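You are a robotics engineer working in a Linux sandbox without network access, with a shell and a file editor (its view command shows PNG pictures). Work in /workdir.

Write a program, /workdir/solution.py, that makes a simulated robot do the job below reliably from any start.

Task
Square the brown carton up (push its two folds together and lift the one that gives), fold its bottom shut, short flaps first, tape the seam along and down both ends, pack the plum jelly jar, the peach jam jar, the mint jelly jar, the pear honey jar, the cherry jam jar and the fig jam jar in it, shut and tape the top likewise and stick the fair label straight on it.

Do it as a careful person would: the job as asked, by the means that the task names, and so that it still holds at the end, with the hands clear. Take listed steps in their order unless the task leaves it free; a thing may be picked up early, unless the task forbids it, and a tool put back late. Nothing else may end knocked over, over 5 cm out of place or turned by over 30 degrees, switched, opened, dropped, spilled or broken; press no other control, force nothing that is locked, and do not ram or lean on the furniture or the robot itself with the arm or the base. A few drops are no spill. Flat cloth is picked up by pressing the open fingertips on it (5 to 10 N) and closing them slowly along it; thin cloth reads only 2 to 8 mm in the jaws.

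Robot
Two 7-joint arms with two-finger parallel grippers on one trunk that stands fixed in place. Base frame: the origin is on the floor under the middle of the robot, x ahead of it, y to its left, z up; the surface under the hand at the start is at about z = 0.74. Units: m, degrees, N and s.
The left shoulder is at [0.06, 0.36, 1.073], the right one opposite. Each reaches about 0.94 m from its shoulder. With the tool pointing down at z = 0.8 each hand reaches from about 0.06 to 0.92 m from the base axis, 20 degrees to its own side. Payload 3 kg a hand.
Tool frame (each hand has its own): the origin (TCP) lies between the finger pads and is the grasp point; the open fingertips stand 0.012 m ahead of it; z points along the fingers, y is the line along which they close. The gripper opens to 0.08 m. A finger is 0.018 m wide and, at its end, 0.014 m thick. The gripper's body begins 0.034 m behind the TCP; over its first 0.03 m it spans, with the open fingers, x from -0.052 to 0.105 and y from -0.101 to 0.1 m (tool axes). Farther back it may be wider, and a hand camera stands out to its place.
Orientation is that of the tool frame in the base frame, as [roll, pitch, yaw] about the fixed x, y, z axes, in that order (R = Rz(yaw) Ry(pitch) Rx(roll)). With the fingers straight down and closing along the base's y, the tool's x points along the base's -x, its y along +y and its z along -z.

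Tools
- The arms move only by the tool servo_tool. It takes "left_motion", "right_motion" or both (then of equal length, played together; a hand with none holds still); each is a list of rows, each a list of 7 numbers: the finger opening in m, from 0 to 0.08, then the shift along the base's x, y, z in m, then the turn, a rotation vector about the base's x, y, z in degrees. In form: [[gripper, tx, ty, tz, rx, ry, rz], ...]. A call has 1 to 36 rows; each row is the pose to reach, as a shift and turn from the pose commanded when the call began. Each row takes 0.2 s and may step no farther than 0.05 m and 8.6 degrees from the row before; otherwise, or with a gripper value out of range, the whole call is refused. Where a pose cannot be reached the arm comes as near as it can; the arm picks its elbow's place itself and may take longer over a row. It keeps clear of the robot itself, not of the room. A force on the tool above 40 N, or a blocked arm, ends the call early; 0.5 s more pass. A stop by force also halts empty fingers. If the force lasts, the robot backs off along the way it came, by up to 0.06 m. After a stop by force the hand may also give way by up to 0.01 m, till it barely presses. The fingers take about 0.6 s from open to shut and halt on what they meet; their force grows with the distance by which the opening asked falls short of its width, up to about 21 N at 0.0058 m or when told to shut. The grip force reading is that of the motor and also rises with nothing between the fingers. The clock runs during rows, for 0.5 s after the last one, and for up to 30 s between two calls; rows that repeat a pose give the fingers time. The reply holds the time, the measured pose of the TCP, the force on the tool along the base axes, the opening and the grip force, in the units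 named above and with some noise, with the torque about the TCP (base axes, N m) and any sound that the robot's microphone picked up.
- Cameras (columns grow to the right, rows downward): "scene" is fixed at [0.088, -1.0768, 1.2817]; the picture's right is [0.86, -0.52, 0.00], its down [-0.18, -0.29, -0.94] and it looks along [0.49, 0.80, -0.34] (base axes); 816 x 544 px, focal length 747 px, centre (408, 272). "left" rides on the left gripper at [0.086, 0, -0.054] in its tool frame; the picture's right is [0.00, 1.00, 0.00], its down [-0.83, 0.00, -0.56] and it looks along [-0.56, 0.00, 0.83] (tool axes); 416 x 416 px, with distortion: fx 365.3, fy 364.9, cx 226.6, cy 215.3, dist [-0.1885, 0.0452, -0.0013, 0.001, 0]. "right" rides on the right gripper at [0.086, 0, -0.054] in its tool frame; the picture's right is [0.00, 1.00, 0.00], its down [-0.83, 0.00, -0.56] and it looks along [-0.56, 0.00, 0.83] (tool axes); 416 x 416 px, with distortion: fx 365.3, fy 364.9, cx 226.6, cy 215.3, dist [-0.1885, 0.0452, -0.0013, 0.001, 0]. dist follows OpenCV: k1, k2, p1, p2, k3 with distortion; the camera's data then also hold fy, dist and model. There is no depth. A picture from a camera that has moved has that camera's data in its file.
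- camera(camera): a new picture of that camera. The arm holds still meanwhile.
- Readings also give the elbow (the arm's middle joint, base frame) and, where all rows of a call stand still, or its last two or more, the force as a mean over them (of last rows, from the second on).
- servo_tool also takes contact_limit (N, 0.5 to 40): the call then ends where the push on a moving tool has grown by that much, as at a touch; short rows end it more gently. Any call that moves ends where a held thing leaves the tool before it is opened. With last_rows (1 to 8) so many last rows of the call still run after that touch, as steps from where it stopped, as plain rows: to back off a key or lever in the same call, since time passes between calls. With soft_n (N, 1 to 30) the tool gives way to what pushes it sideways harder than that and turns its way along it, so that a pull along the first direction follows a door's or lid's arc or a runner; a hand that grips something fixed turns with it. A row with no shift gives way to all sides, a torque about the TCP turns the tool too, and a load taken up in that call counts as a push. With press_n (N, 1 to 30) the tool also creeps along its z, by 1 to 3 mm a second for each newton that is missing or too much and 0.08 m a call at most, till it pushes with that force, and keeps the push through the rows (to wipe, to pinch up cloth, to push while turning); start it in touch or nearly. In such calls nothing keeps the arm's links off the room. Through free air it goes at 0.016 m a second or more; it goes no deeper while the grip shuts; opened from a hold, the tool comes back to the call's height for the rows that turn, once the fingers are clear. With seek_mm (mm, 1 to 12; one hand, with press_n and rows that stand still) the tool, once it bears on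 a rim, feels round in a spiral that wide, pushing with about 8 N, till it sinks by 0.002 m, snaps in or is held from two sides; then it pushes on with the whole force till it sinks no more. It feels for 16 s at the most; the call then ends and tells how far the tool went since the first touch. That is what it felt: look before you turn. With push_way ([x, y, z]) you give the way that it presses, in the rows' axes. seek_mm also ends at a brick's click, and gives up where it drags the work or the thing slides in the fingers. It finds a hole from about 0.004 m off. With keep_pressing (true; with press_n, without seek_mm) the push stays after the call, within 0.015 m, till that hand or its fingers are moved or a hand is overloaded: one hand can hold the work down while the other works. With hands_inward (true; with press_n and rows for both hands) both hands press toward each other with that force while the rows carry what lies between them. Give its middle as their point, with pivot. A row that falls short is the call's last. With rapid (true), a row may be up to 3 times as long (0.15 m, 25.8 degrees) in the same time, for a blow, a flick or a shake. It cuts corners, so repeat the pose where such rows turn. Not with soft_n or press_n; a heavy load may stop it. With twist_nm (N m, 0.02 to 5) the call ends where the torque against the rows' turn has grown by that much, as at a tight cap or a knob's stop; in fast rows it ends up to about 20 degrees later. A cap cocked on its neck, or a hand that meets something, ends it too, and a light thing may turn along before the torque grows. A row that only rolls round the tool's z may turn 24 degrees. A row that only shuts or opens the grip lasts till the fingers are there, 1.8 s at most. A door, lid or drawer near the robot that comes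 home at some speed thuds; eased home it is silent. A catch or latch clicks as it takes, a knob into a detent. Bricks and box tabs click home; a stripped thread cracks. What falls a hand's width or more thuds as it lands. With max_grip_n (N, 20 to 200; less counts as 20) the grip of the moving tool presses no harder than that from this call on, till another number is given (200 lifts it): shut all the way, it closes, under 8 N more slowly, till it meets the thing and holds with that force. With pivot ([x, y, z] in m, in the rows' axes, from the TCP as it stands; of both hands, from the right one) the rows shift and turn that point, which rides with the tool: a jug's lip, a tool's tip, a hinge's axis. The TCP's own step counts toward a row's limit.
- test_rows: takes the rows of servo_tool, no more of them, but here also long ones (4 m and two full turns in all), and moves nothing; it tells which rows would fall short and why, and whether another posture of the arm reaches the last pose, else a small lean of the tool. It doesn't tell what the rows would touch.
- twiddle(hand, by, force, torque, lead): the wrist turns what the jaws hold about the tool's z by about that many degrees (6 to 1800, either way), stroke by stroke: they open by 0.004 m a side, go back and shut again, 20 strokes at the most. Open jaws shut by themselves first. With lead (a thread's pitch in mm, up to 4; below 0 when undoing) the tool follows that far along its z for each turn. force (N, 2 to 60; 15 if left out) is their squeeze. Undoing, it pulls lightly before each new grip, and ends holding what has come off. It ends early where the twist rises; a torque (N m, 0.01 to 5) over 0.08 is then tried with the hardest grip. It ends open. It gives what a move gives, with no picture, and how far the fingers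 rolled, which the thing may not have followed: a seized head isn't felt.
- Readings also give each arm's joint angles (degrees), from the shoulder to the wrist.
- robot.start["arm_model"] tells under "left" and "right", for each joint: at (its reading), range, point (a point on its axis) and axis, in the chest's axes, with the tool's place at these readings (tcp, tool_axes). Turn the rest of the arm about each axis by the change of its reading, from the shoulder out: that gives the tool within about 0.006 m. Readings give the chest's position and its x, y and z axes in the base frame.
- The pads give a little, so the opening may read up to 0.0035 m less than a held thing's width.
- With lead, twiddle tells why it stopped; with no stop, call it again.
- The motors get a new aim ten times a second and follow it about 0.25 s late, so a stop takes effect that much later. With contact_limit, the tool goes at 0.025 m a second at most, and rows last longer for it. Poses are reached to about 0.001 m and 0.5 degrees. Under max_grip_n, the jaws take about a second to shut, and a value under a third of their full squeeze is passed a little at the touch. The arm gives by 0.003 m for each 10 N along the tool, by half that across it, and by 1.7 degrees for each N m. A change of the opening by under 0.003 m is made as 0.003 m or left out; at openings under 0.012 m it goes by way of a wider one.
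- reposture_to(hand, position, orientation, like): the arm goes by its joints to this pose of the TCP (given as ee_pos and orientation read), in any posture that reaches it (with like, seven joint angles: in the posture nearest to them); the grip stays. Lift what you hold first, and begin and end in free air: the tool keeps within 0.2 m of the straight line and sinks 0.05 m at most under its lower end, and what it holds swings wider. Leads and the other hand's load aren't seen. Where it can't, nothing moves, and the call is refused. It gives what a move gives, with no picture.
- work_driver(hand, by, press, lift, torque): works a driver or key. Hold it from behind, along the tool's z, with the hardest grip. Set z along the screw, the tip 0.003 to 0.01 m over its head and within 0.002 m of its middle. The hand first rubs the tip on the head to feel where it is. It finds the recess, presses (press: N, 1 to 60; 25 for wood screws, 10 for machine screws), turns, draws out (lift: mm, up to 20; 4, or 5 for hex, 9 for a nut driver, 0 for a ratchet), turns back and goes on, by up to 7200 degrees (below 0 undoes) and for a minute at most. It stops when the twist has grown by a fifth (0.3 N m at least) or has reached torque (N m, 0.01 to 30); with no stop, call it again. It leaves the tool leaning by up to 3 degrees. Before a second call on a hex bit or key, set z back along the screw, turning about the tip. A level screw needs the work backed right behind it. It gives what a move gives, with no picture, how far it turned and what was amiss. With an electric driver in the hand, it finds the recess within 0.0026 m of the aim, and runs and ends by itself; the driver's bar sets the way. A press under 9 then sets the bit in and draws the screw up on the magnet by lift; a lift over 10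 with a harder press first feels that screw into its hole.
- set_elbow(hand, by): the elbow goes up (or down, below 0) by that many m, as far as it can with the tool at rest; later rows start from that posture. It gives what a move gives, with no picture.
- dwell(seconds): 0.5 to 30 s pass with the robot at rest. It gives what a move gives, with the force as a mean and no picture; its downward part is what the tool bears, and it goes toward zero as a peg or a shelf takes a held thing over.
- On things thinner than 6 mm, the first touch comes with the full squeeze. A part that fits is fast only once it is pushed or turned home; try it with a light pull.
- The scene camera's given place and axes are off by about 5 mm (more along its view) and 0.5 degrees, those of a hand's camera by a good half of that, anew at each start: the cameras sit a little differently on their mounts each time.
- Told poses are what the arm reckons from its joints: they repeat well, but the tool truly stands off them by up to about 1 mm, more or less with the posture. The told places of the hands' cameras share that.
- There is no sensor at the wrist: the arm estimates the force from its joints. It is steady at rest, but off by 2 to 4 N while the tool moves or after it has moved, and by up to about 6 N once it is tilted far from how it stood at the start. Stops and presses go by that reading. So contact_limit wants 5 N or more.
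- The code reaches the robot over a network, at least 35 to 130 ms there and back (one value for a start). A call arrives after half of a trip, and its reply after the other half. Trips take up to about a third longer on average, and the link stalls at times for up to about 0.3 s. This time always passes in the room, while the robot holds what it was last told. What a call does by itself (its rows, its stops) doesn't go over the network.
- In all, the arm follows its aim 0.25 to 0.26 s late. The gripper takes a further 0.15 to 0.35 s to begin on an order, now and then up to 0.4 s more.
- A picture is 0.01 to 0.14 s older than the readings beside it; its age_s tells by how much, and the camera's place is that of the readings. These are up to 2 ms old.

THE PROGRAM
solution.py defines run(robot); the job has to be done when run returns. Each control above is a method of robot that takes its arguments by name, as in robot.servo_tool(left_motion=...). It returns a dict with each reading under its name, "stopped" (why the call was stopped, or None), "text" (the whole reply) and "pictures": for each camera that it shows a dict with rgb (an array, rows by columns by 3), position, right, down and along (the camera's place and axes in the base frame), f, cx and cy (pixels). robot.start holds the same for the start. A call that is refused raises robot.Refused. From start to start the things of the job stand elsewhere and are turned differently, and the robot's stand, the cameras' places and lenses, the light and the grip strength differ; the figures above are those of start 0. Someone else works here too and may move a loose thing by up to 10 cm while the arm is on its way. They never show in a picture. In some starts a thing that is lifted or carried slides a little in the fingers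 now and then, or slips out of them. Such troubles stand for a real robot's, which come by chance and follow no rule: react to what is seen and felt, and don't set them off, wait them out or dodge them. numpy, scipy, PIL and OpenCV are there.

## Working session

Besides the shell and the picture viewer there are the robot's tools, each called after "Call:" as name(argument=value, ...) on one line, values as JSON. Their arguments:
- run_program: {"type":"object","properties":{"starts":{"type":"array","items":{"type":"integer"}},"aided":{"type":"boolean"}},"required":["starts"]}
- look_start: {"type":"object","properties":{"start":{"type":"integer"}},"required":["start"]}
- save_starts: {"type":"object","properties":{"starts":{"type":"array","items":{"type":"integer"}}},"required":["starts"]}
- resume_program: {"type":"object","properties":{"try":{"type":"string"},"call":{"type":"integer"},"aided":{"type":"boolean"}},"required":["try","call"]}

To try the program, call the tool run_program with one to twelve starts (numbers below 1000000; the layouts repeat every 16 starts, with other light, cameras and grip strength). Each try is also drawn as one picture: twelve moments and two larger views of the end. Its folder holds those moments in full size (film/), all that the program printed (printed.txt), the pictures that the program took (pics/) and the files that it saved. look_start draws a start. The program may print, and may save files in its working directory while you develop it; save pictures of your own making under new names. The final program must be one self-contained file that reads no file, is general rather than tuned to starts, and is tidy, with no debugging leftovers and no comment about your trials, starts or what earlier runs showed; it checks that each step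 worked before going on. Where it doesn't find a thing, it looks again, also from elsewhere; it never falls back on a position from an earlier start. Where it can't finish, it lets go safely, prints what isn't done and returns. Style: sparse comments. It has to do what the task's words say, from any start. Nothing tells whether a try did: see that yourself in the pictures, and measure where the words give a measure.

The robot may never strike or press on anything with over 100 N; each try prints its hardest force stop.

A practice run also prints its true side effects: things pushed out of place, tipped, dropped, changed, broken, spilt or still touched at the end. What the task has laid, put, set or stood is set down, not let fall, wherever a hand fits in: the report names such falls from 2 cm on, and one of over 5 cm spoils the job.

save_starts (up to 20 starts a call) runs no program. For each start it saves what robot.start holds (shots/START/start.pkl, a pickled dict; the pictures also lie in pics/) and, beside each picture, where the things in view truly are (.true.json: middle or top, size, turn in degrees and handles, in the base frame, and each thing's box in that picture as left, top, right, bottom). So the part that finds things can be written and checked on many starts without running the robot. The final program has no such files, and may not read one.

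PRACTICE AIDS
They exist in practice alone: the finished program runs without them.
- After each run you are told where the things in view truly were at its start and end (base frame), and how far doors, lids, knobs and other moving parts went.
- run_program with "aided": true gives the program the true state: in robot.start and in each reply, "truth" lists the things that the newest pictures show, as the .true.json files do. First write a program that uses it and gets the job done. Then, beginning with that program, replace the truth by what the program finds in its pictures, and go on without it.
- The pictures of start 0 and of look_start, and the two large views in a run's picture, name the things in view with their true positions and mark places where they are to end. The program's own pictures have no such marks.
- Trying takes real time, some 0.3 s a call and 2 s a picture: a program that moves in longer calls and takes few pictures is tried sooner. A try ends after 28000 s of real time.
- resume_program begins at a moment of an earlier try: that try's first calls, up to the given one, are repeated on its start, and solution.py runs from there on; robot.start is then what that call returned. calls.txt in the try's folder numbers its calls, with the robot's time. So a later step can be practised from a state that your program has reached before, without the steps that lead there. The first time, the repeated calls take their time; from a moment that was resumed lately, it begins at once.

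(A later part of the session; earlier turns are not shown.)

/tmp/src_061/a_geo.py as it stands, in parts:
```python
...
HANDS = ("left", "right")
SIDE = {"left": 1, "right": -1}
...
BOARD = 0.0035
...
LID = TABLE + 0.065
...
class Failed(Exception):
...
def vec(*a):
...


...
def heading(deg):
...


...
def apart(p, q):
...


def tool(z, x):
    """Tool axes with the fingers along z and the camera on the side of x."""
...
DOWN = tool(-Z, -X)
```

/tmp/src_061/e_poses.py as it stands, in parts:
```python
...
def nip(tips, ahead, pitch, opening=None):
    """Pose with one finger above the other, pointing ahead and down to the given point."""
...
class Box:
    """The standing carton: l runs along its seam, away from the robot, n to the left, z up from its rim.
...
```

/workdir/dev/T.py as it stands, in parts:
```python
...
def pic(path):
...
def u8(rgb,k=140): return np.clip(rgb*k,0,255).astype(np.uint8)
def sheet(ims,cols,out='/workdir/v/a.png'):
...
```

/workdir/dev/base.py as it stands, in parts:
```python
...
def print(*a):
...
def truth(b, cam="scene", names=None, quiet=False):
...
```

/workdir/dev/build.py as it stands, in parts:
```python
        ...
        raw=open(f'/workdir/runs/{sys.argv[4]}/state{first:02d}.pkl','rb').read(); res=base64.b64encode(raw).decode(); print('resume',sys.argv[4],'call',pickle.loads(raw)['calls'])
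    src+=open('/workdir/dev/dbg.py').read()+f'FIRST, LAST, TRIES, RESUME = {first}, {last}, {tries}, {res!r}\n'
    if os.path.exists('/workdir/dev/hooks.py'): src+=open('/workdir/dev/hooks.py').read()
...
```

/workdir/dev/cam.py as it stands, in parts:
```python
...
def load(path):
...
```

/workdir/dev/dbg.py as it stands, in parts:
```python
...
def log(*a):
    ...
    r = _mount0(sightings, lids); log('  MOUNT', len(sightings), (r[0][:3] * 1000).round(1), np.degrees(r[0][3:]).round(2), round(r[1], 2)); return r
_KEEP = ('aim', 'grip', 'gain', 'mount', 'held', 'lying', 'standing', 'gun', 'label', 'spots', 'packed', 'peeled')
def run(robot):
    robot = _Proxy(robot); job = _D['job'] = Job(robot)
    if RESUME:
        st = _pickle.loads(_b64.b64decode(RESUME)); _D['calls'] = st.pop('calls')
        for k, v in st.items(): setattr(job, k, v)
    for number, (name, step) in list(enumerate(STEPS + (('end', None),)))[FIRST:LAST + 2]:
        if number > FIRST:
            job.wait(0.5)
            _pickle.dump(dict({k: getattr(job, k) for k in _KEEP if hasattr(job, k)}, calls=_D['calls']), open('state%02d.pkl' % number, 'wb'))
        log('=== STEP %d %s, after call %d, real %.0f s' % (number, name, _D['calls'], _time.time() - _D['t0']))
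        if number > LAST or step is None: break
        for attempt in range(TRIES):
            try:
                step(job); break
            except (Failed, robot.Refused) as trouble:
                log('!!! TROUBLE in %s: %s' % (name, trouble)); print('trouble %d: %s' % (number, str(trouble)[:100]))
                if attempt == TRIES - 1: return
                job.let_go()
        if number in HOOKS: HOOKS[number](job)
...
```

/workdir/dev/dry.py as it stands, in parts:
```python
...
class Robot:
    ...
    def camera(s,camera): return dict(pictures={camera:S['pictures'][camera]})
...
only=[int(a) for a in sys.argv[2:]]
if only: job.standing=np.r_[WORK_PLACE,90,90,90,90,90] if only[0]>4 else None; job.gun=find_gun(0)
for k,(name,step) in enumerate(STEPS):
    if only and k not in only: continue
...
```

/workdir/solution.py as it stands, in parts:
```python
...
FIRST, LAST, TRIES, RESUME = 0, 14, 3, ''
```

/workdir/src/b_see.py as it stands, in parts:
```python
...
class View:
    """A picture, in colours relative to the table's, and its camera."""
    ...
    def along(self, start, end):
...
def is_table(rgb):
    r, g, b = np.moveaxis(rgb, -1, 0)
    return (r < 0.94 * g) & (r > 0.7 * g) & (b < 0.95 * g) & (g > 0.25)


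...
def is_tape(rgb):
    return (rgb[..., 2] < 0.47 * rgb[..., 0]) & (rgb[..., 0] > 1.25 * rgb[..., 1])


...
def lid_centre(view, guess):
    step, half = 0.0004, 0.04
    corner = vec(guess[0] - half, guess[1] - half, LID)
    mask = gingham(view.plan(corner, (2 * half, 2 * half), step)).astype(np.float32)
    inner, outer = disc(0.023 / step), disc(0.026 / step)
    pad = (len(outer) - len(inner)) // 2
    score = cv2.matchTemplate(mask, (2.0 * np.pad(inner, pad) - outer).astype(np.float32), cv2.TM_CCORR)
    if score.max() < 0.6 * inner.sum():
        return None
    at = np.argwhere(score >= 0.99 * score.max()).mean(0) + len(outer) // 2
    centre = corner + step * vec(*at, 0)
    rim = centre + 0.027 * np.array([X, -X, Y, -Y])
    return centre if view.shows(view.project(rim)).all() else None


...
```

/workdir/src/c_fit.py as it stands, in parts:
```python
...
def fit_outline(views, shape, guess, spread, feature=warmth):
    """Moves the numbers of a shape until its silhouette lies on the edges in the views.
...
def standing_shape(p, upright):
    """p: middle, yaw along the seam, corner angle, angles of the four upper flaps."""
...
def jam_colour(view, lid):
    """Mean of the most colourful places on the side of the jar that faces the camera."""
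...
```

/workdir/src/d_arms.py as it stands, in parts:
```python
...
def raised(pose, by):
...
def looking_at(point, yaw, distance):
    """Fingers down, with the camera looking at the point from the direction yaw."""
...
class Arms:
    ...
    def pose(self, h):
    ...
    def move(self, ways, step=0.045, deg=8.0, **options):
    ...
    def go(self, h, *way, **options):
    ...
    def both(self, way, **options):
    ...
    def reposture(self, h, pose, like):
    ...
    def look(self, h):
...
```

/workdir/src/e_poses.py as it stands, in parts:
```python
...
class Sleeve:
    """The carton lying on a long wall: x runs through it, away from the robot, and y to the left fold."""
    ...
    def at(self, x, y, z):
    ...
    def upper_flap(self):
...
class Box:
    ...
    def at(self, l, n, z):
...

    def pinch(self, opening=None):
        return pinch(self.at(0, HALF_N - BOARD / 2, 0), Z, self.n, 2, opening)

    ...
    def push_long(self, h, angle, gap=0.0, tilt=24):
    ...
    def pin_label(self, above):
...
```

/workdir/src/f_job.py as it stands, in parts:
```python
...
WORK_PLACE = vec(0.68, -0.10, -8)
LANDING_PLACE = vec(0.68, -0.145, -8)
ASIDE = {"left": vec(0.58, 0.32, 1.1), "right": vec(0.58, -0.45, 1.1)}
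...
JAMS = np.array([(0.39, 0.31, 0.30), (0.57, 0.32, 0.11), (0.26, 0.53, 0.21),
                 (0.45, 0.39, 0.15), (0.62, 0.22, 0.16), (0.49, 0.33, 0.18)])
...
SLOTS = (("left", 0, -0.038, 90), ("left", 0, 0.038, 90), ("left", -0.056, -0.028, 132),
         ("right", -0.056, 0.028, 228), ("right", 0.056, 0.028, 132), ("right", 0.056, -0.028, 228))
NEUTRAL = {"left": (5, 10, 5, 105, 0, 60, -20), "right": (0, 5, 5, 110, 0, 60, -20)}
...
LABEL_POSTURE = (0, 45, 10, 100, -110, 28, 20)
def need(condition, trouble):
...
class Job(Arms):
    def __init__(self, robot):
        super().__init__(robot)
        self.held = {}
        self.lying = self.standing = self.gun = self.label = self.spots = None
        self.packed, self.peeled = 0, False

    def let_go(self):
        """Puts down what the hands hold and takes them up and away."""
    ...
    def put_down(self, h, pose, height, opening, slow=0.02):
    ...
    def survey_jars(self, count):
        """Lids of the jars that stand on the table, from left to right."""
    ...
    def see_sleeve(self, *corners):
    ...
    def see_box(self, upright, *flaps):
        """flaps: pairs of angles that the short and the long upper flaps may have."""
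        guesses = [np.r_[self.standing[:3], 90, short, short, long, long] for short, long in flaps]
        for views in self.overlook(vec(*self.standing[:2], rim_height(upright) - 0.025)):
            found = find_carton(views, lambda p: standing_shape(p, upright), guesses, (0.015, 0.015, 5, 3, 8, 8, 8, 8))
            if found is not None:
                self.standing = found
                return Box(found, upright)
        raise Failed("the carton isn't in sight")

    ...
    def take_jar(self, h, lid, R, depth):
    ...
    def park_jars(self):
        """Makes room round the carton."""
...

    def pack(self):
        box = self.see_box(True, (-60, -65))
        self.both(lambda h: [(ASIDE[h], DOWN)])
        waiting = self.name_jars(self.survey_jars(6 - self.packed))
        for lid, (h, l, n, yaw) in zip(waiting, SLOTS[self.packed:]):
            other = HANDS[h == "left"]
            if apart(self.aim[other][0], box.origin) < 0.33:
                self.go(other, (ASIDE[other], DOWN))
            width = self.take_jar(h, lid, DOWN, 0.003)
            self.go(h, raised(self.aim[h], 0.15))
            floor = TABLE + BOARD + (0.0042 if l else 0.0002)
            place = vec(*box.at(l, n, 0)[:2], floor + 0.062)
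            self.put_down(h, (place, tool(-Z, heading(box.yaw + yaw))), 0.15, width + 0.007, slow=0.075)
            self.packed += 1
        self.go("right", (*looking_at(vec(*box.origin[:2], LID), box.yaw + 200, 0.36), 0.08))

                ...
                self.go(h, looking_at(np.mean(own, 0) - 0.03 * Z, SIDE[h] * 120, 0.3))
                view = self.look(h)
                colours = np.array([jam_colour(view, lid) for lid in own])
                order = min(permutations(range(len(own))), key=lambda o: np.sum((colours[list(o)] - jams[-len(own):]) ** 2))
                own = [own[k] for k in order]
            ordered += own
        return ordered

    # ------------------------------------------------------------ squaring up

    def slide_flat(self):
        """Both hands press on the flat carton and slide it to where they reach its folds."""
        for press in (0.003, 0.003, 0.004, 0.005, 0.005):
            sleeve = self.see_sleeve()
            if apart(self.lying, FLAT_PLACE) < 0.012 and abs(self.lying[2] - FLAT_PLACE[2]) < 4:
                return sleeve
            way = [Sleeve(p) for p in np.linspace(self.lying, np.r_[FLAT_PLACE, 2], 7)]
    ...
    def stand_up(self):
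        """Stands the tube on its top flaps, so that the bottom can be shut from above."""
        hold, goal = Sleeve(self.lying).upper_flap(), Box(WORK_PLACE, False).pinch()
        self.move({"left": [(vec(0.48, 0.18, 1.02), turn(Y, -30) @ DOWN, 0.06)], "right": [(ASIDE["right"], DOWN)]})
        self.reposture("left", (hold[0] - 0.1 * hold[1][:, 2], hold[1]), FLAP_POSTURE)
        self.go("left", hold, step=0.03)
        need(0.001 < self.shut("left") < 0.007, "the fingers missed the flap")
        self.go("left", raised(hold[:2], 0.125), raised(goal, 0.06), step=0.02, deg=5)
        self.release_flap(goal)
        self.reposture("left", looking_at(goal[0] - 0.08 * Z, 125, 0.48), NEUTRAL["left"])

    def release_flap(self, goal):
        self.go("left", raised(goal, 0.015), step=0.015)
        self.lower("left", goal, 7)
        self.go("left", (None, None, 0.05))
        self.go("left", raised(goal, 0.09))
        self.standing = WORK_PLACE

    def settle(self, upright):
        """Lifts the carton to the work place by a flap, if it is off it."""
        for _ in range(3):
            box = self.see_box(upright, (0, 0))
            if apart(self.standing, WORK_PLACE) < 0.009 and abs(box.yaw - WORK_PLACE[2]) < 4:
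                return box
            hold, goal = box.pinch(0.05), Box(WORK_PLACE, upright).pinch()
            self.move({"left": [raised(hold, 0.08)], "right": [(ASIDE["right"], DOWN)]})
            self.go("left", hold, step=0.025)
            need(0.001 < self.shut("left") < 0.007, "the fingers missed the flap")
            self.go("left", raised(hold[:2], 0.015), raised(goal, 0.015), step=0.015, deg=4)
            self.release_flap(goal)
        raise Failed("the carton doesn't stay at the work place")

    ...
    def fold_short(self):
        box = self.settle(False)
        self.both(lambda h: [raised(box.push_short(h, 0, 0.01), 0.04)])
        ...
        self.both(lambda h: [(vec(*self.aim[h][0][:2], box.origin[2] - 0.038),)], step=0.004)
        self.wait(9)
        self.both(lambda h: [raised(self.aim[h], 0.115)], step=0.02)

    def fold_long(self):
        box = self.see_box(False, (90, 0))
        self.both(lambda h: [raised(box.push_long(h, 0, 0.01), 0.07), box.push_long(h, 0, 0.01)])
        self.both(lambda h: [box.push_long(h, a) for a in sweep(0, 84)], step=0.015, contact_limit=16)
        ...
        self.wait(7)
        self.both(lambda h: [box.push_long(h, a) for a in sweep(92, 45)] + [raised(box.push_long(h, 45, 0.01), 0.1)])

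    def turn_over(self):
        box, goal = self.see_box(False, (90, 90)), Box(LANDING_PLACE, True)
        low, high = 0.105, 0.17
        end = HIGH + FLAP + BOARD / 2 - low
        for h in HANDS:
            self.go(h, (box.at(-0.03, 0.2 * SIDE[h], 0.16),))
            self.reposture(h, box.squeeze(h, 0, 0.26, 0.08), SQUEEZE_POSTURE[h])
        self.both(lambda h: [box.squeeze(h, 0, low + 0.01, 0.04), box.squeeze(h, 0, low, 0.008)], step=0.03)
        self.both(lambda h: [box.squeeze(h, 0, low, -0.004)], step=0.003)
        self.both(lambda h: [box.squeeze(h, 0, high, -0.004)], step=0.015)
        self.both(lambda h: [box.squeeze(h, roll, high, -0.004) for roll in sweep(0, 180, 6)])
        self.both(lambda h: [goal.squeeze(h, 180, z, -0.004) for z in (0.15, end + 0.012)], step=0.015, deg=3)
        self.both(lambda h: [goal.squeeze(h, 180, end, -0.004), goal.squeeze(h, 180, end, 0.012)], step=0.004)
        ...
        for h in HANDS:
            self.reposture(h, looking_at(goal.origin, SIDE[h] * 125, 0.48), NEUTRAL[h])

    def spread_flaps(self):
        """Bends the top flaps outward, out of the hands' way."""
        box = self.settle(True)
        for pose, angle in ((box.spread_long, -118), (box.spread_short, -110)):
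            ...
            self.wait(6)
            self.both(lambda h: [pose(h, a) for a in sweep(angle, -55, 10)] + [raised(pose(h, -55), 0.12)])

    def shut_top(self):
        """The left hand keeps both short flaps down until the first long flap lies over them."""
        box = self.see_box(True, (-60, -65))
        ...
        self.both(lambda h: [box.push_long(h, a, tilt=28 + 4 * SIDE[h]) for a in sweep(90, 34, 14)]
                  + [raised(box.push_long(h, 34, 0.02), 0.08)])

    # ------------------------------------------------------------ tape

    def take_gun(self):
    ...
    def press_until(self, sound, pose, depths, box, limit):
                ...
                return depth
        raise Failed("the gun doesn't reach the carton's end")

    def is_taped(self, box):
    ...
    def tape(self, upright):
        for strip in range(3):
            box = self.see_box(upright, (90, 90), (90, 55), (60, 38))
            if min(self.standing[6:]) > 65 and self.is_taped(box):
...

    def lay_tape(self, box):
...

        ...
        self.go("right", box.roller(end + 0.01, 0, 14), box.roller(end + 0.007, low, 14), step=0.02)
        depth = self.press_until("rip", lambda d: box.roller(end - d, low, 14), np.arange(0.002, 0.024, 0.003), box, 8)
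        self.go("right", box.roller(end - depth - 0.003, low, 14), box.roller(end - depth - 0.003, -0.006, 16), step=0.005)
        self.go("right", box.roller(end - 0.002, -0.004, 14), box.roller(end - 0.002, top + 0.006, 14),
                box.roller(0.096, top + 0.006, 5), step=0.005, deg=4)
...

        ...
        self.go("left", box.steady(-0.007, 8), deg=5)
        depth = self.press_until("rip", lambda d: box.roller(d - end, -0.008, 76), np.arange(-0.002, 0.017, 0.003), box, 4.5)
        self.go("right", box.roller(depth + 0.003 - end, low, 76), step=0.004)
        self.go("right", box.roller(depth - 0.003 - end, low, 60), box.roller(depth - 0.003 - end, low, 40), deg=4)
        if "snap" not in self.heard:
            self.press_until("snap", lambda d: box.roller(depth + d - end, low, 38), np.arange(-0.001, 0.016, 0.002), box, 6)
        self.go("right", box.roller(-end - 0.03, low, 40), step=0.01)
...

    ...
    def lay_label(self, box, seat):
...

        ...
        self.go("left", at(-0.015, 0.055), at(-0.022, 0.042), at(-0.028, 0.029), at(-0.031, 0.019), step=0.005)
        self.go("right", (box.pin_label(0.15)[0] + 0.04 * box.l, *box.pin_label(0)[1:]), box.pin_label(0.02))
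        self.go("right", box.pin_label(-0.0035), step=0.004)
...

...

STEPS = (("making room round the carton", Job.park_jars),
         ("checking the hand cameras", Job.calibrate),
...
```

```bash
cd /workdir; python - <<'E'
def sub(f, a, b):
    s=open(f).read(); assert s.count(a)==1,(f,a[:50],s.count(a)); open(f,'w').write(s.replace(a,b))
B,C,D,P,J=['src/'+n for n in ('b_see.py','c_fit.py','d_arms.py','e_poses.py','f_job.py')]
sub(B,"corner = vec(guess[0] - half, guess[1] - half, LID)","corner = guess - vec(half, half, 0)")
sub(J,'''        raise Failed("the gun doesn't reach the carton's end")
''','''        return None
''')
sub(J,'''np.arange(0.002, 0.024, 0.003), box, 8)
''','''np.arange(0.002, 0.024, 0.003), box, 8)
        need(depth is not None, "the tape doesn't take on the far end")
''')
sub(J,'''np.arange(-0.002, 0.017, 0.003), box, 4.5)
''','''np.arange(-0.002, 0.017, 0.003), box, 4.5)
        need(depth is not None, "the tape doesn't take on the near end")
''')
sub(J,"np.arange(-0.001, 0.016, 0.002), box, 6)","np.arange(-0.001, 0.014, 0.002), box, 9)")
sub(P,'''    def pinch(self, opening=None):''','''    def lid(self, l, n):
        """Middle of the lid of a packed jar; towards the ends it stands on the short flaps."""
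        return vec(*self.at(l, n, 0)[:2], LID + BOARD + (0.004 if l else 0))

    def pinch(self, opening=None):''')
s=open(J).read()
def cut(a,b):
    i=s.index(a); j=s.index(b,i); return s[i:j]
s=s.replace(cut('    def pack(','    # ------------------------------------------------------------ squaring up'),'''    def empty_slots(self, box):
        self.move({"left": [(ASIDE["left"], DOWN)], "right": [(*looking_at(box.lid(0, 0), box.yaw + 180, 0.33), 0.08)]})
        view = self.look("right")
        return [slot for slot in SLOTS if lid_centre(view, box.lid(*slot[1:3])) is None]

    def pack(self):
        box = self.see_box(True, (-60, -65))
        slots = self.empty_slots(box)
        for lid, (h, l, n, yaw) in zip(self.name_jars(slots), slots):
            other = HANDS[h == "left"]
            if apart(self.aim[other][0], box.origin) < 0.33:
                self.go(other, (ASIDE[other], DOWN))
            width = self.take_jar(h, lid, DOWN, 0.003)
            self.go(h, raised(self.aim[h], 0.15))
            place = box.lid(l, n) - 0.003 * Z, tool(-Z, heading(box.yaw + yaw))
            self.put_down(h, place, 0.15, width + 0.007, slow=0.075)
        need(not self.empty_slots(box), "not all jars stand in the carton")

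    def name_jars(self, slots):
        """Lids of the jars that are still to pack in the order of the list, each hand's by their colours."""
        lids, ordered = self.survey_jars(len(slots)), []
        for h, jams in zip(HANDS, (JAMS[:3], JAMS[3:])):
            own = lids[len(ordered):][:sum(slot[0] == h for slot in slots)]
            if len(own) > 1:
                self.go(h, looking_at(np.mean(own, 0) - 0.03 * Z, SIDE[h] * 120, 0.3))
                view = self.look(h)
                colours = np.array([jam_colour(view, lid) for lid in own])
                order = min(permutations(range(len(own))), key=lambda o: np.sum((colours[list(o)] - jams[-len(own):]) ** 2))
                own = [own[k] for k in order]
            ordered += own
        return ordered

''')
s=s.replace("self.packed, self.peeled = 0, False","self.peeled = False")
open(J,'w').write(s)
sub('dev/dbg.py',"'packed', ","")
E
cat > /tmp/t2.py <<'E'
exec(open('/workdir/dev/T.py').read())
import pickle,re
for run in ('061_start3','061_start5','061_start7'):
    print(run,[l[:140] for l in open(f'/workdir/runs/{run}/log.txt') if 'pack:86' in l][-1])
E
python /tmp/t2.py; sed -n '/def survey_jars/,/def overlook/p' src/f_job.py; grep -n "pack" runs/061_start7/log.txt | tail -12 | cut -c1-150
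```

```text
061_start3 #335 615s pack:864 | r [0.557,-0.123,1.049] F[0,0,2] o0.0799 m54/4  bbf:90 btf:-68 bw:91 fbf:90 ltf:-61 lw:89 rbf:90 rw:89

061_start5 #443 793s pack:864 | r [0.562,-0.122,1.048] F[1,0,0] o0.0801 m54/4  C[0.666,-0.173,0.787] 172.0/90 bbf:90 btf:-68 bw:90 fbf:90 ftf:-67 ltf:-
061_start7 #355 635s pack:864 | r [0.554,-0.121,1.049] F[2,0,0] o0.0794 m53/4  bbf:90 btf:-68 bw:91 fbf:90 ltf:-60 rbf:90 rtf:-65 rw:89

    def survey_jars(self, count):
        """Lids of the jars that stand on the table, from left to right."""
        lids = []
        for views in zip(*map(self.scan, HANDS)):
            for lid in [lid for view in views for lid in find_lids(view)]:
                inside = self.standing is not None and apart(lid, self.standing) < 0.11
                if not inside and all(apart(lid, other) > 0.03 for other in lids):
                    lids.append(lid)
            if len(lids) >= count:
                return sorted(lids, key=lambda lid: -lid[1])
        raise Failed("not all jars are in sight")

    def overlook(self, point):
313:#342 612s put_down:734<pack:862 | r [0.728,-0.077,0.836] F[1,1,1] o0.0582 m46/2  bbf:90 btf:-68 bw:91 fbf:90 lbf:90 ltf:-60 lw:89 rbf:90
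314:#343 613s put_down:735<pack:862 | r [0.728,-0.078,0.961] F[2,1,1] o0.0582 m52/7  bbf:90 btf:-68 bw:91 fbf:90 lbf:90 ltf:-60 lw:89 rtf:-65
315:#344 617s take_jar:806<pack:858 | r [0.593,-0.719,0.866] F[0,2,2] o0.0742 m61/2  btf:-68
316:#346 618s take_jar:809<pack:858 | r [0.594,-0.719,0.828] F[1,2,2] o0.0742 m57/2  btf:-68
317:#347 620s take_jar:810<pack:858 | r [0.595,-0.719,0.803] F[1,0,1] o0.0742 m55/2  btf:-68
319:#349 623s pack:859 | r [0.594,-0.719,0.952] F[0,0,-1] o0.0515 m69/2  btf:-68
320:#350 628s put_down:730<pack:862 | r [0.72,-0.133,0.831] F[-1,2,-2] o0.0515 m53/2  bbf:90 btf:-68 bw:91 fbf:90 lbf:90 ltf:-60 lw:89 rbf:90
321:#351 629s put_down:731<pack:862 | r [0.72,-0.133,0.811] F[0,-1,-1] o0.0515 m51/2  bbf:90 btf:-68 bw:91 fbf:90 lbf:90 ltf:-60 lw:89 rbf:90
322:#352 631s put_down:732<pack:862 | r [0.72,-0.133,0.811] F[0,-1,0] o0.0586 m51/2  bbf:90 btf:-68 bw:91 fbf:90 lbf:90 ltf:-60 lw:89 rbf:90
323:#353 632s put_down:734<pack:862 | r [0.72,-0.133,0.835] F[0,1,1] o0.0586 m54/2  bbf:90 btf:-68 bw:91 fbf:90 lbf:90 ltf:-60 lw:89 rbf:90
324:#354 633s put_down:735<pack:862 | r [0.72,-0.133,0.961] F[1,0,0] o0.0586 m63/4  bbf:90 btf:-68 bw:91 fbf:90 lbf:90 ltf:-60 lw:89 rtf:-65
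325:#355 635s pack:864 | r [0.554,-0.121,1.049] F[2,0,0] o0.0794 m53/4  bbf:90 btf:-68 bw:91 fbf:90 ltf:-60 rbf:90 rtf:-65 rw:89
```

```bash
cd /workdir; cat > /tmp/t2.py <<'E'
exec(open('/workdir/dev/T.py').read())
import pickle,re,os
ims=[]
for run in ('061_start3','061_start5','061_start7'):
    st=pickle.load(open(f'/workdir/runs/{run}/state11.pkl','rb')); box=Box(st['standing'],True)
    n=sum(1 for l in open(f'/workdir/runs/{run}/calls.txt') if 'camera' in l and int(l.split()[0])<=st['calls'])
    fs=sorted(f for f in glob.glob(f'/workdir/runs/{run}/pics/*.png') if not os.path.basename(f).startswith('000'))
    for f in fs[n:n+2]:
        h='left' if 'left' in f else 'right'; v=View(pic(f),st['gain'][h],st['mount'][h])
        r=[lid_centre(v,box.lid(*s[1:3])) for s in SLOTS]
        print(f,[None if p is None else ((p-box.lid(*s[1:3]))[:2]*1000).round().tolist() for p,s in zip(r,SLOTS)])
        ims.append(u8(v.rgb)[80:330,90:360])
sheet(ims,6)
E
python /tmp/t2.py
```

```text
/workdir/runs/061_start3/pics/385_left.png [[0.0, -2.0], [-0.0, -2.0], [1.0, -1.0], [1.0, -0.0], [1.0, -2.0], [1.0, -1.0]]
/workdir/runs/061_start3/pics/386_right.png [[-1.0, -0.0], [-1.0, 0.0], [-1.0, -0.0], [-1.0, 1.0], [-0.0, 0.0], [-0.0, 1.0]]
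/workdir/runs/061_start5/pics/498_left.png [[2.0, -0.0], [2.0, 0.0], [1.0, -1.0], [2.0, -1.0], [3.0, -3.0], [2.0, -2.0]]
/workdir/runs/061_start5/pics/499_right.png [[1.0, 1.0], [1.0, 1.0], [-0.0, 0.0], [1.0, -1.0], [1.0, -1.0], [1.0, 0.0]]
/workdir/runs/061_start7/pics/405_left.png [[-1.0, 1.0], [1.0, 0.0], [1.0, 1.0], [1.0, 2.0], [1.0, 0.0], [0.0, 1.0]]
/workdir/runs/061_start7/pics/406_right.png [[-2.0, 0.0], [-0.0, -0.0], [-1.0, 0.0], [-1.0, 1.0], [1.0, -0.0], [-1.0, 0.0]]
```

View /workdir/v/a.png

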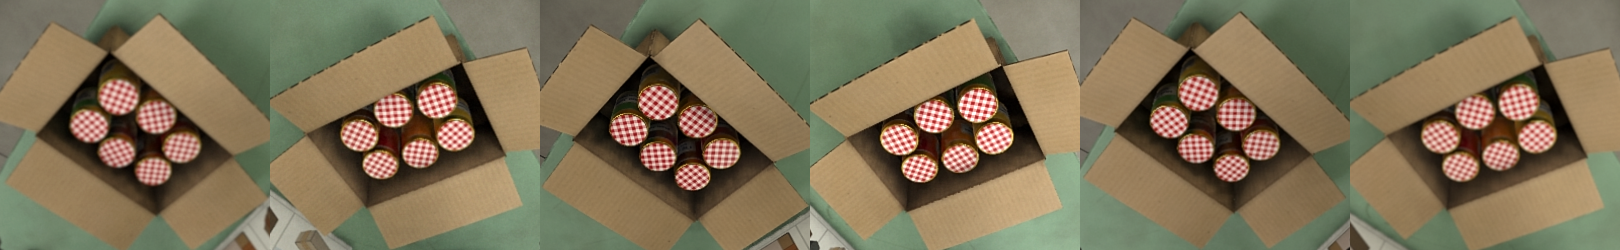

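```bash
cd /workdir; python - <<'E'
def sub(f, a, b):
    s=open(f).read(); assert s.count(a)==1,(f,a[:50],s.count(a)); open(f,'w').write(s.replace(a,b))
B,C,D,P,J=['src/'+n for n in ('b_see.py','c_fit.py','d_arms.py','e_poses.py','f_job.py')]
s=open(J).read()
def cut(a,b):
    i=s.index(a); j=s.index(b,i); return s[i:j]
def rep(a,b):
    global s
    assert s.count(a)==1,(a[:60],s.count(a)); s=s.replace(a,b)
rep(cut('    def empty_slots(','            other = HANDS'),'''    def empty_slots(self):
        box = self.see_box(True, (-60, -65))
        self.both(lambda h: [(ASIDE[h], DOWN)])
        return box, [slot for slot in SLOTS if all(lid_centre(view, box.lid(*slot[1:3])) is None for view in self.views)]

    def pack(self):
        box, slots = self.empty_slots()
        for lid, (h, l, n, yaw) in zip(self.name_jars(slots), slots):
''')
rep("need(not self.empty_slots(box),","need(not self.empty_slots()[1],")
rep('''                self.standing = found
''','''                self.standing, self.views = found, views
''')
rep("self.label = self.spots = None","self.label = self.spots = self.views = None")
rep('''        hold, goal = Sleeve(self.lying).upper_flap(), Box(WORK_PLACE, False).pinch()
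''','''        if self.standing is not None:
            return
        hold, goal = self.see_sleeve(90).upper_flap(), Box(WORK_PLACE, False).pinch()
''')
rep('''        self.go("left", raised(goal, 0.015), step=0.015)
''','''        self.standing = WORK_PLACE
        self.go("left", raised(goal, 0.015), step=0.015)
''')
rep('''        self.go("left", raised(goal, 0.09))
        self.standing = WORK_PLACE
''','''        self.go("left", raised(goal, 0.09))
''')
rep('''    def settle(self, upright):
        """Lifts the carton to the work place by a flap, if it is off it."""
        for _ in range(3):
            box = self.see_box(upright, (0, 0))
            if apart(self.standing, WORK_PLACE) < 0.009 and abs(box.yaw - WORK_PLACE[2]) < 4:
                return box
''','''    def settle(self, upright, *flaps):
        """Lifts the carton to the work place by a flap that still stands up, if it is off it."""
        for _ in range(4):
            box = self.see_box(upright, (0, 0), *flaps)
            in_place = apart(self.standing, WORK_PLACE) < 0.009 and abs(box.yaw - WORK_PLACE[2]) < 3
            if in_place or abs(self.standing[6]) > 12:
                return box
''')
rep("box = self.settle(False)","box = self.settle(False, (50, 0), (90, 0))")
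rep('''        self.both(lambda h: [raised(self.aim[h], 0.115)], step=0.02)
''','''        self.both(lambda h: [raised(self.aim[h], 0.115)], step=0.02)
        self.see_box(False, (90, 0), (50, 0), (0, 0))
        need(min(self.standing[4:6]) > 65, "the short flaps have sprung back")
''')
rep('''        box = self.see_box(False, (90, 0))
''','''        box = self.see_box(False, (90, 0), (90, 50))
''')
rep('''[raised(box.push_long(h, 45, 0.01), 0.1)])

    def turn_over(self):
        box, goal = self.see_box(False, (90, 90)), Box(LANDING_PLACE, True)
''','''[raised(box.push_long(h, 45, 0.01), 0.1)])
        self.see_box(False, (90, 50), (90, 0))
        need(min(self.standing[6:]) > 28, "the long flaps have sprung back")

    def bottom_is_up(self):
        box = self.see_box(False, (90, 90))
        return any(is_tape(view.along(box.at(-0.09, 0, 0), box.at(0.09, 0, 0))).mean() > 0.7 for view in self.views)

    def turn_over(self):
        """Both hands squeeze the long walls and roll the carton end over end."""
        if not self.bottom_is_up():
            return
        box, goal = Box(self.standing, False), Box(LANDING_PLACE, True)
''')
rep('''looking_at(goal.origin, SIDE[h] * 125, 0.48), NEUTRAL[h])
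''','''looking_at(goal.origin, SIDE[h] * 125, 0.48), NEUTRAL[h])
        need(not self.bottom_is_up(), "the carton hasn't turned over")
''')
rep("box = self.settle(True)","box = self.settle(True, (0, -65), (-60, -65))")
rep('''[raised(pose(h, -55), 0.12)])
''','''[raised(pose(h, -55), 0.12)])
        self.see_box(True, (-60, -65), (0, -65), (0, 0))
        need(max(self.standing[4:]) < -40, "the top flaps don't stay open")
''')
rep('''        box = self.see_box(True, (-60, -65))
        start = min(self.standing[4:6]) - 2
''','''        box = self.see_box(True, (-60, -65), (55, -65), (80, 38))
        if min(self.standing[6:]) > 28:
            return
        start = min(*self.standing[4:6], 0) - 2
''')
rep('''                  + [raised(box.push_long(h, 34, 0.02), 0.08)])
''','''                  + [raised(box.push_long(h, 34, 0.02), 0.08)])
        self.see_box(True, (80, 38), (55, 0), (55, -65))
        need(min(self.standing[6:]) > 28, "the top flaps have sprung back")
''')
rep("(90, 90), (90, 55), (60, 38))","(90, 90), (90, 55), (80, 38))")
rep(s[s.index('STEPS = ('):],'''# What is done, how, and how often it may be tried.
STEPS = (("making room round the carton", Job.park_jars, 12),
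         ("checking the hand cameras", Job.calibrate, 3),
         ("squaring the carton", Job.square, 4),
         ("standing it bottom up", Job.stand_up, 5),
         ("folding the short bottom flaps", Job.fold_short, 4),
         ("folding the long bottom flaps", Job.fold_long, 3),
         ("taping the bottom", lambda job: job.tape(False), 5),
         ("turning the carton over", Job.turn_over, 3),
         ("opening the top", Job.spread_flaps, 4),
         ("packing the jars", Job.pack, 12),
         ("shutting the top", Job.shut_top, 3),
         ("taping the top", lambda job: job.tape(True), 5),
         ("sticking the label on", Job.stick_label, 4))


def run(robot):
    job = Job(robot)
    for number, (name, step, tries) in enumerate(STEPS):
        for _ in range(tries):
            try:
                step(job)
                break
            except (Failed, robot.Refused) as trouble:
                print(f"Trouble in {name}: {trouble}")
                job.let_go()
        else:
            print("Not done: " + ", ".join(entry[0] for entry in STEPS[number:]))
            return
''')
open(J,'w').write(s)
sub(B,"return (rgb[..., 2] < 0.47 * rgb[..., 0]) & (rgb[..., 0] > 1.25 * rgb[..., 1])","r, g, b = np.moveaxis(rgb, -1, 0)\n    return (b < 0.47 * r) & (r > 1.25 * g)")
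sub('dev/dbg.py',"for number, (name, step) in list(enumerate(STEPS + (('end', None),)))","for number, (name, step, tries) in list(enumerate(STEPS + (('end', None, 0),)))")
sub('dev/dbg.py',"for attempt in range(TRIES):","for attempt in range(min(tries, TRIES)):")
sub('dev/dbg.py',"if attempt == TRIES - 1: return","if attempt == min(tries, TRIES) - 1: return")
E
cat > /tmp/t2.py <<'E'
exec(open('/workdir/dev/T.py').read())
import pickle,re,os
def views(run,call,st):
    n=sum(1 for l in open(f'/workdir/runs/{run}/calls.txt') if 'camera' in l and int(l.split()[0])<=call)
    fs=sorted(f for f in glob.glob(f'/workdir/runs/{run}/pics/*.png') if not os.path.basename(f).startswith('000'))
    return [View(pic(f),st['gain'][h],st['mount'][h]) for f,h in zip(fs[n:n+2],HANDS)]
for run in ('061_start1','061_start3','061_start5','061_start7'):
  for k in (8,9):
    st=pickle.load(open(f'/workdir/runs/{run}/state{k:02d}.pkl','rb')); V=views(run,st['calls'],st)
    n,sh,_=fit_outline(V,lambda p:standing_shape(p,False),np.r_[st['standing'][:3],90,90,90,90,90],(0.015, 0.015, 5, 3, 8, 8, 8, 8)); box=Box(n,False)
    L=[v.along(box.at(-0.09, 0, 0), box.at(0.09, 0, 0)) for v in V]
    print(run,k,n[:4],round(sh,2),[is_tape(l).mean() for l in L],[l.mean(0).round(2) for l in L])
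E
python /tmp/t2.py
```

```text
061_start1 8 [ 0.6832 -0.0915  2.2998 91.8427] 0.9 [np.float64(1.0), np.float64(1.0)] [array([1.27, 0.83, 0.29], dtype=float32), array([1.43, 0.96, 0.4 ], dtype=float32)]
061_start1 9 [ 0.6806 -0.1442 -8.2387 88.0274] 0.88 [np.float64(0.4), np.float64(0.475)] [array([0.49, 0.37, 0.23], dtype=float32), array([0.51, 0.38, 0.24], dtype=float32)]
061_start3 8 [ 0.6766 -0.0994 -4.4217 89.2494] 0.91 [np.float64(1.0), np.float64(1.0)] [array([1.25, 0.82, 0.28], dtype=float32), array([1.2 , 0.79, 0.29], dtype=float32)]
061_start3 9 [ 0.6799 -0.1445 -8.095  91.6189] 0.86 [np.float64(0.65), np.float64(0.15)] [array([0.45, 0.34, 0.21], dtype=float32), array([0.48, 0.37, 0.25], dtype=float32)]
061_start5 8 [ 0.6747 -0.0972 -5.365  89.2679] 0.87 [np.float64(1.0), np.float64(1.0)] [array([1.18, 0.75, 0.27], dtype=float32), array([1.19, 0.8 , 0.35], dtype=float32)]
061_start5 9 [ 0.6818 -0.1453 -7.9239 90.8791] 0.79 [np.float64(0.0), np.float64(0.4)] [array([0.47, 0.36, 0.24], dtype=float32), array([0.37, 0.28, 0.18], dtype=float32)]
061_start7 8 [ 0.6852 -0.0991 -6.1753 89.4911] 0.9 [np.float64(1.0), np.float64(1.0)] [array([1.24, 0.81, 0.28], dtype=float32), array([1.21, 0.8 , 0.31], dtype=float32)]
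061_start7 9 [ 0.6798 -0.1445 -8.1968 91.4094] 0.86 [np.float64(0.65), np.float64(0.225)] [array([0.47, 0.35, 0.22], dtype=float32), array([0.45, 0.34, 0.23], dtype=float32)]
```

```bash
cd /workdir; python - <<'E'
def sub(f, a, b):
    s=open(f).read(); assert s.count(a)==1,(f,a[:50],s.count(a)); open(f,'w').write(s.replace(a,b))
sub('src/f_job.py','''        return any(is_tape(view.along(box.at(-0.09, 0, 0), box.at(0.09, 0, 0))).mean() > 0.7 for view in self.views)
''','''        seam = np.vstack([view.along(box.at(-0.09, 0, 0), box.at(0.09, 0, 0)) for view in self.views])
        return (is_tape(seam) & (seam[:, 0] > 0.75)).mean() > 0.5
''')
sub('dev/dry.py',"for k,(name,step) in enumerate(STEPS):","""def _bf(v,s,g,*a): return vec(*g[0])
best_fit=_bf
_flip=[0]
def _up(self): self.see_box(False,(90,90)); _flip[0]+=1; return _flip[0]==1
Job.bottom_is_up=_up
def _empty(self): return self.see_box(True,(-60,-65)),SLOTS
Job.empty_slots=_empty
_n=[0]
def _taped(self,box): _is(self,box); _n[0]+=1; return _n[0]%2==0
_is=Job.is_taped; Job.is_taped=_taped
for k,(name,step,_) in enumerate(STEPS):""")
sub('dev/dry.py',"only[0]>4","only[0]>3")
E
cat > dev/hooks.py <<'E'
def _pins(job):
    box = Box(np.r_[0.672, -0.098, -8], True); box.origin = box.origin + 0.08 * Z
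    hover = nip(box.at(-0.009, LABEL_N, 0.087), box.l, 40, 0.0)
    job.go("right", (ASIDE["right"], DOWN))
    job.reposture("left", raised(hover, 0.05), LABEL_POSTURE)
    job.go("right", (*looking_at(box.at(0.02, LABEL_N, 0.055), box.yaw - 70, 0.25), 0.08))
    job.go("left", nip(box.at(-0.031, LABEL_N, 0.021), box.l, 40, 0.0))
    try:
        job.go("right", (box.pin_label(0.15)[0] + 0.04 * box.l, *box.pin_label(0)[1:]), box.pin_label(0.02))
        job.go("right", box.pin_label(-0.0035), step=0.004)
        job.robot.camera(camera="scene")
        job.go("left", nip(box.at(-0.066, LABEL_N, 0.036), box.l, 40, 0.008))
    except Failed as e: log("PINFAIL", e)
    job.let_go()
    Job.park_jars(job)
STEPS = (("x", _pins, 1),) + STEPS[1:] if False else STEPS
_first = [True]
def _step0(job):
    if _first[0]:
        _first[0] = False; return _pins(job)
    Job.park_jars(job)
STEPS = (("making room", _step0, 12),) + STEPS[1:]
E
for L in 0 1 2 3 4 5 6 7 8 9; do python dev/dry.py $L 0 1 2 2>&1 | grep -v "^calls" | tail -1 | cut -c1-200; done; python dev/dry.py 1 | cut -c1-200; python dev/build.py 0 2 12
```

```text
2 squaring the carton t=181 {'left': (1, 7, 244, [-15, 42, 59, 124, -109, 53, 118]), 'right': (39, 7, 246, [59, 53, -47, 91, 59, 58, 80])}
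2 squaring the carton t=181 {'left': (1, 7, 244, [-15, 42, 59, 124, -109, 53, 118]), 'right': (39, 7, 246, [59, 53, -47, 91, 59, 58, 80])}
2 squaring the carton t=180 {'left': (1, 7, 244, [-15, 42, 59, 124, -109, 53, 118]), 'right': (39, 7, 246, [58, 53, -46, 91, 58, 57, 80])}
2 squaring the carton t=182 {'left': (1, 7, 244, [-15, 42, 59, 124, -109, 53, 118]), 'right': (39, 7, 246, [59, 53, -46, 91, 58, 57, 80])}
2 squaring the carton t=182 {'left': (1, 7, 244, [-15, 42, 59, 124, -109, 53, 118]), 'right': (39, 7, 246, [59, 53, -47, 91, 59, 57, 80])}
2 squaring the carton t=182 {'left': (1, 7, 244, [-15, 42, 59, 124, -109, 53, 118]), 'right': (39, 7, 246, [59, 53, -47, 91, 59, 58, 80])}
2 squaring the carton t=182 {'left': (1, 7, 244, [-15, 42, 59, 124, -109, 53, 118]), 'right': (39, 7, 246, [59, 53, -47, 91, 59, 58, 80])}
2 squaring the carton t=181 {'left': (1, 7, 244, [-15, 42, 59, 124, -109, 53, 118]), 'right': (39, 7, 246, [58, 52, -45, 91, 58, 57, 80])}
2 squaring the carton t=182 {'left': (1, 7, 244, [-15, 42, 59, 124, -109, 53, 118]), 'right': (39, 7, 246, [58, 53, -46, 91, 58, 57, 80])}
2 squaring the carton t=181 {'left': (1, 7, 244, [-15, 42, 59, 124, -109, 53, 118]), 'right': (39, 7, 246, [59, 53, -47, 91, 59, 57, 80])}
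0 making room round the  t=91 {'left': (9, 6, 158, [-50, 38, 32, 139, 6, -24, -36]), 'right': (35, 4, 158, [-29, 62, 2, 60, -2, 57, -27])}
1 checking the hand came t=105 {'left': (33, 6, 164, [-56, 18, 37, 140, -8, 0, -15]), 'right': (34, 4, 164, [-44, 36, 0, 59, 0, 85, -104])}
2 squaring the carton t=181 {'left': (1, 7, 244, [-15, 42, 59, 124, -109, 53, 118]), 'right': (39, 7, 246, [59, 53, -47, 91, 59, 58, 80])}
3 standing it bottom up t=205 {'left': (21, 4, 268, [-104, 31, 127, 153, -69, 37, 76]), 'right': (54, 4, 268, [-6, -5, -1, 120, 0, 66, -14])}
4 folding the short bott t=230 {'left': (62, 4, 92, [43, 8, -14, 87, 2, 86, -25]), 'right': (11, 4, 306, [10, 62, 12, 36, 2, 86, -65])}
5 folding the long botto t=249 {'left': (51, 4, 316, [19, 33, 13, 76, 17, 63, -75]), 'right': (61, 4, 312, [17, 17, -6, 113, 35, 47, -95])}
6 taping the bottom t=332 {'left': (24, 4, 465, [26, 46, 7, 49, 2, 82, -67]), 'right': (10, 4, 454, [70, -8, -42, 164, 138, 65, -66])}
7 turning the carton ove t=372 {'left': (34, 2, 340, [16, 65, 5, 73, 89, 73, 42]), 'right': (49, 2, 340, [-11, 50, 6, 103, 84, 78, 28])}
8 opening the top t=417 {'left': (40, 4, 291, [32, 46, 3, 65, 0, 68, 26]), 'right': (34, 4, 354, [14, 62, 2, 59, 7, 44, -73])}
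9 packing the jars t=548 {'left': (22, 4, 189, [38, 57, 2, 47, -2, 76, -58]), 'right': (34, 4, 187, [-26, 51, -3, 59, 2, 70, -29])}
10 shutting the top t=587 {'left': (49, 2, 367, [29, 50, 3, 80, 17, 46, -79]), 'right': (41, 4, 364, [8, 47, 6, 66, 9, 58, -76])}
11 taping the top t=670 {'left': (36, 4, 465, [29, 45, 3, 61, 6, 71, -70]), 'right': (14, 4, 454, [-16, 4, 41, 160, 135, 69, -56])}
12 sticking the label on t=743 {'left': (0, 5, 480, [-82, 40, 72, 139, -164, 14, 26]), 'right': (-18, 4, 510, [16, 64, 10, 28, 0, 101, -150])}
calls 345
built 1401 lines
```

```bash
cd /workdir; sed -i 's/self.go("right", (box.pin_label(0.15)\[0\] + 0.04 \* box.l, \*box.pin_label(0)\[1:\]), box.pin_label(0.02))/self.go("right", box.pin_label(0.1), box.pin_label(0.02))/' src/f_job.py; sed -i 's/job.go("right", (box.pin_label(0.15)\[0\] + 0.04 \* box.l, \*box.pin_label(0)\[1:\]), box.pin_label(0.02))/job.go("right", box.pin_label(0.1), box.pin_label(0.02))/' dev/hooks.py
for L in 0 1 2 3 4 5 6 7 8 9; do python dev/dry.py $L 12 2>&1 | grep -v "^calls" | tail -1 | cut -c1-200; done; python - <<'E'
import json
for L in range(10):
    T=json.load(open(f'/workdir/runs/014_start{L}/truth.json')); print(L,T['fair label']['centre'],T['fair label']['yaw']+90,T['brown carton']['centre'],T['brown carton']['yaw'])
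E
python dev/build.py 0 2 12
```

```text
TypeError: 'NoneType' object is not subscriptable
TypeError: 'NoneType' object is not subscriptable
TypeError: 'NoneType' object is not subscriptable
TypeError: 'NoneType' object is not subscriptable
TypeError: 'NoneType' object is not subscriptable
TypeError: 'NoneType' object is not subscriptable
TypeError: 'NoneType' object is not subscriptable
TypeError: 'NoneType' object is not subscriptable
TypeError: 'NoneType' object is not subscriptable
TypeError: 'NoneType' object is not subscriptable
0 [0.89, 0.277, 0.815] 24.0 [0.719, 0.002, 0.742] -93.0
1 [0.645, 0.315, 0.815] -17.0 [0.713, -0.047, 0.742] -100.0
2 [0.7, 0.273, 0.815] 21.0 [0.685, -0.031, 0.742] -81.0
3 [0.773, 0.3, 0.815] 28.0 [0.739, -0.021, 0.742] -103.0
4 [0.774, 0.278, 0.815] 19.0 [0.756, -0.048, 0.742] -83.0
5 [0.878, 0.289, 0.815] -21.0 [0.68, -0.084, 0.742] -64.0
6 [0.795, 0.29, 0.815] 18.0 [0.735, -0.014, 0.742] -110.0
7 [0.809, 0.292, 0.815] 24.0 [0.726, -0.035, 0.742] -90.0
8 [0.762, 0.269, 0.815] 20.0 [0.712, -0.067, 0.742] -79.0
9 [0.778, 0.27, 0.815] 0.0 [0.75, -0.028, 0.742] -90.0
built 1401 lines
```

```bash
cd /workdir; sed -i 's/job.gun=find_gun(0)/job.gun=find_gun(0); job.label=find_label(0)/' dev/dry.py; for L in 0 1 2 3 5 9; do python dev/dry.py $L 12 2>&1 | grep -v "^calls" | tail -1 | cut -c1-200; done
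```

```text
12 sticking the label on t=74 {'left': (18, 6, 514, [-12, -9, 3, 132, -121, -15, 21]), 'right': (26, 4, 510, [16, 54, 9, 51, 2, 90, -150])}
12 sticking the label on t=73 {'left': (0, 5, 480, [-82, 40, 72, 139, -164, 14, 26]), 'right': (26, 4, 510, [16, 54, 9, 51, 2, 90, -150])}
12 sticking the label on t=73 {'left': (18, 6, 514, [-12, -9, 3, 132, -121, -15, 21]), 'right': (26, 4, 510, [16, 54, 9, 51, 2, 90, -150])}
12 sticking the label on t=73 {'left': (18, 6, 514, [-12, -9, 3, 132, -121, -15, 21]), 'right': (26, 4, 510, [16, 54, 9, 51, 2, 90, -150])}
12 sticking the label on t=74 {'left': (-11, 1, 514, [164, 8, -164, 124, -162, -15, 69]), 'right': (26, 4, 510, [16, 54, 9, 51, 2, 90, -150])}
12 sticking the label on t=73 {'left': (17, 6, 514, [-13, -9, 4, 132, -120, -16, 20]), 'right': (26, 4, 510, [16, 54, 9, 51, 2, 90, -150])}
```

Call:
run_program(starts=[21], aided=true)

```text
start 21: the program ran to its end; ended at 261 s after 163 calls; force stops 0; side effects: none; picture: runs/062_start21/film.png
truly, at the start (base frame, m): brown carton middle [0.68, -0.083, 0.742], turned -64.0 degrees; plum jelly jar middle [0.613, 0.165, 0.772], turned -62.0 degrees; brown carton inside top [0.645, -0.1, 0.816], turned -64.0 degrees; peach jam jar middle [0.698, 0.151, 0.772], turned -18.0 degrees; mint jelly jar middle [0.903, 0.122, 0.772], turned -97.0 degrees; pear honey jar middle [0.609, -0.306, 0.772], turned -129.0 degrees; cherry jam jar middle [0.739, -0.364, 0.772], turned -91.0 degrees; fig jam jar middle [0.857, -0.364, 0.772], turned -139.0 degrees; fair label middle [0.878, 0.289, 0.815], turned -111.0 degrees; brown carton back bottom flap middle [0.669, -0.25, 0.751], turned to 0.0 degrees (shut 90.0, open 0.0); brown carton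 right bottom flap middle [0.686, -0.277, 0.744], turned to -0.0 degrees (shut 90.0, open 0.0); brown carton front bottom flap middle [0.606, -0.119, 0.742], turned to 0.0 degrees (shut 90.0, open 0.0); brown carton back wall middle [0.743, -0.214, 0.751], turned to 178.0 degrees (shut 90.0, open 0.0); brown carton left bottom flap middle [0.595, -0.088, 0.748], turned to 0.0 degrees (shut 90.0, open 0.0); brown carton left wall middle [0.666, -0.054, 0.748], turned to 2.0 degrees (shut 90.0, open 0.0); brown carton left top flap middle [0.737, -0.02, 0.748], turned to 0.0 degrees (shut 90.0, open 0.0)
truly, at the end (base frame, m): brown carton middle [0.702, -0.048, 0.742], turned -88.0 degrees; plum jelly jar middle [0.762, 0.521, 0.772], turned -42.0 degrees; peach jam jar middle [0.682, 0.522, 0.772], turned 6.0 degrees; mint jelly jar middle [0.603, 0.522, 0.772], turned -81.0 degrees; pear honey jar middle [0.745, -0.719, 0.772], turned -135.0 degrees; cherry jam jar middle [0.67, -0.72, 0.772], turned -91.0 degrees; fig jam jar middle [0.595, -0.719, 0.772], turned -139.0 degrees; fair label middle [0.878, 0.289, 0.815], turned -111.0 degrees; brown carton back bottom flap middle [0.619, -0.046, 0.89], turned to 0.4 degrees (shut 90.0, open 0.0); brown carton back wall middle [0.702, -0.043, 0.89], turned to 88.1 degrees (shut 90.0, open 0.0); brown carton left bottom flap middle [0.62, 0.058, 0.816], turned to 0.3 degrees (shut 90.0, open 0.0); brown carton back top flap middle [0.784, -0.041, 0.89], turned to 0.0 degrees (shut 90.0, open 0.0); brown carton right bottom flap middle [0.626, -0.155, 0.816], turned to -0.0 degrees (shut 90.0, open 0.0); brown carton left wall middle [0.699, 0.061, 0.816], turned to 91.9 degrees (shut 90.0, open 0.0); brown carton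 right wall middle [0.705, -0.153, 0.816], turned to 91.9 degrees (shut 90.0, open 0.0); brown carton left top flap middle [0.777, 0.063, 0.816], turned to 0.2 degrees (shut 90.0, open 0.0)
truly, parts that move: brown carton back bottom flap turns from 90 (shut) to 0 (open) degrees: 0 at the start, 0 to 0.4 on the way, 0.4 at the end; brown carton right bottom flap turns from 90 (shut) to 0 (open) degrees: -0 at the start, -0 to -0 on the way, -0 at the end; brown carton front bottom flap turns from 90 (shut) to 0 (open) degrees: 0 at the start, 0 to 0 on the way, -0 at the end; brown carton back wall turns from 90 (shut) to 0 (open) degrees: 178 at the start, 45 to 178 on the way, 88.1 at the end; brown carton left bottom flap turns from 90 (shut) to 0 (open) degrees: 0 at the start, 0 to 0.3 on the way, 0.3 at the end; brown carton left wall turns from 90 (shut) to 0 (open) degrees: 2 at the start, 2 to 91.9 on the way, 91.9 at the end; brown carton left top flap turns from 90 (shut) to 0 (open) degrees: 0 at the start, 0 to 0.2 on the way, 0.2 at the end; brown carton front top flap turns from 90 (shut) to 0 (open) degrees: 0 at the start, 0 to 0.1 on the way, 0.1 at the end
trouble 0: a jar isn't where it was
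```

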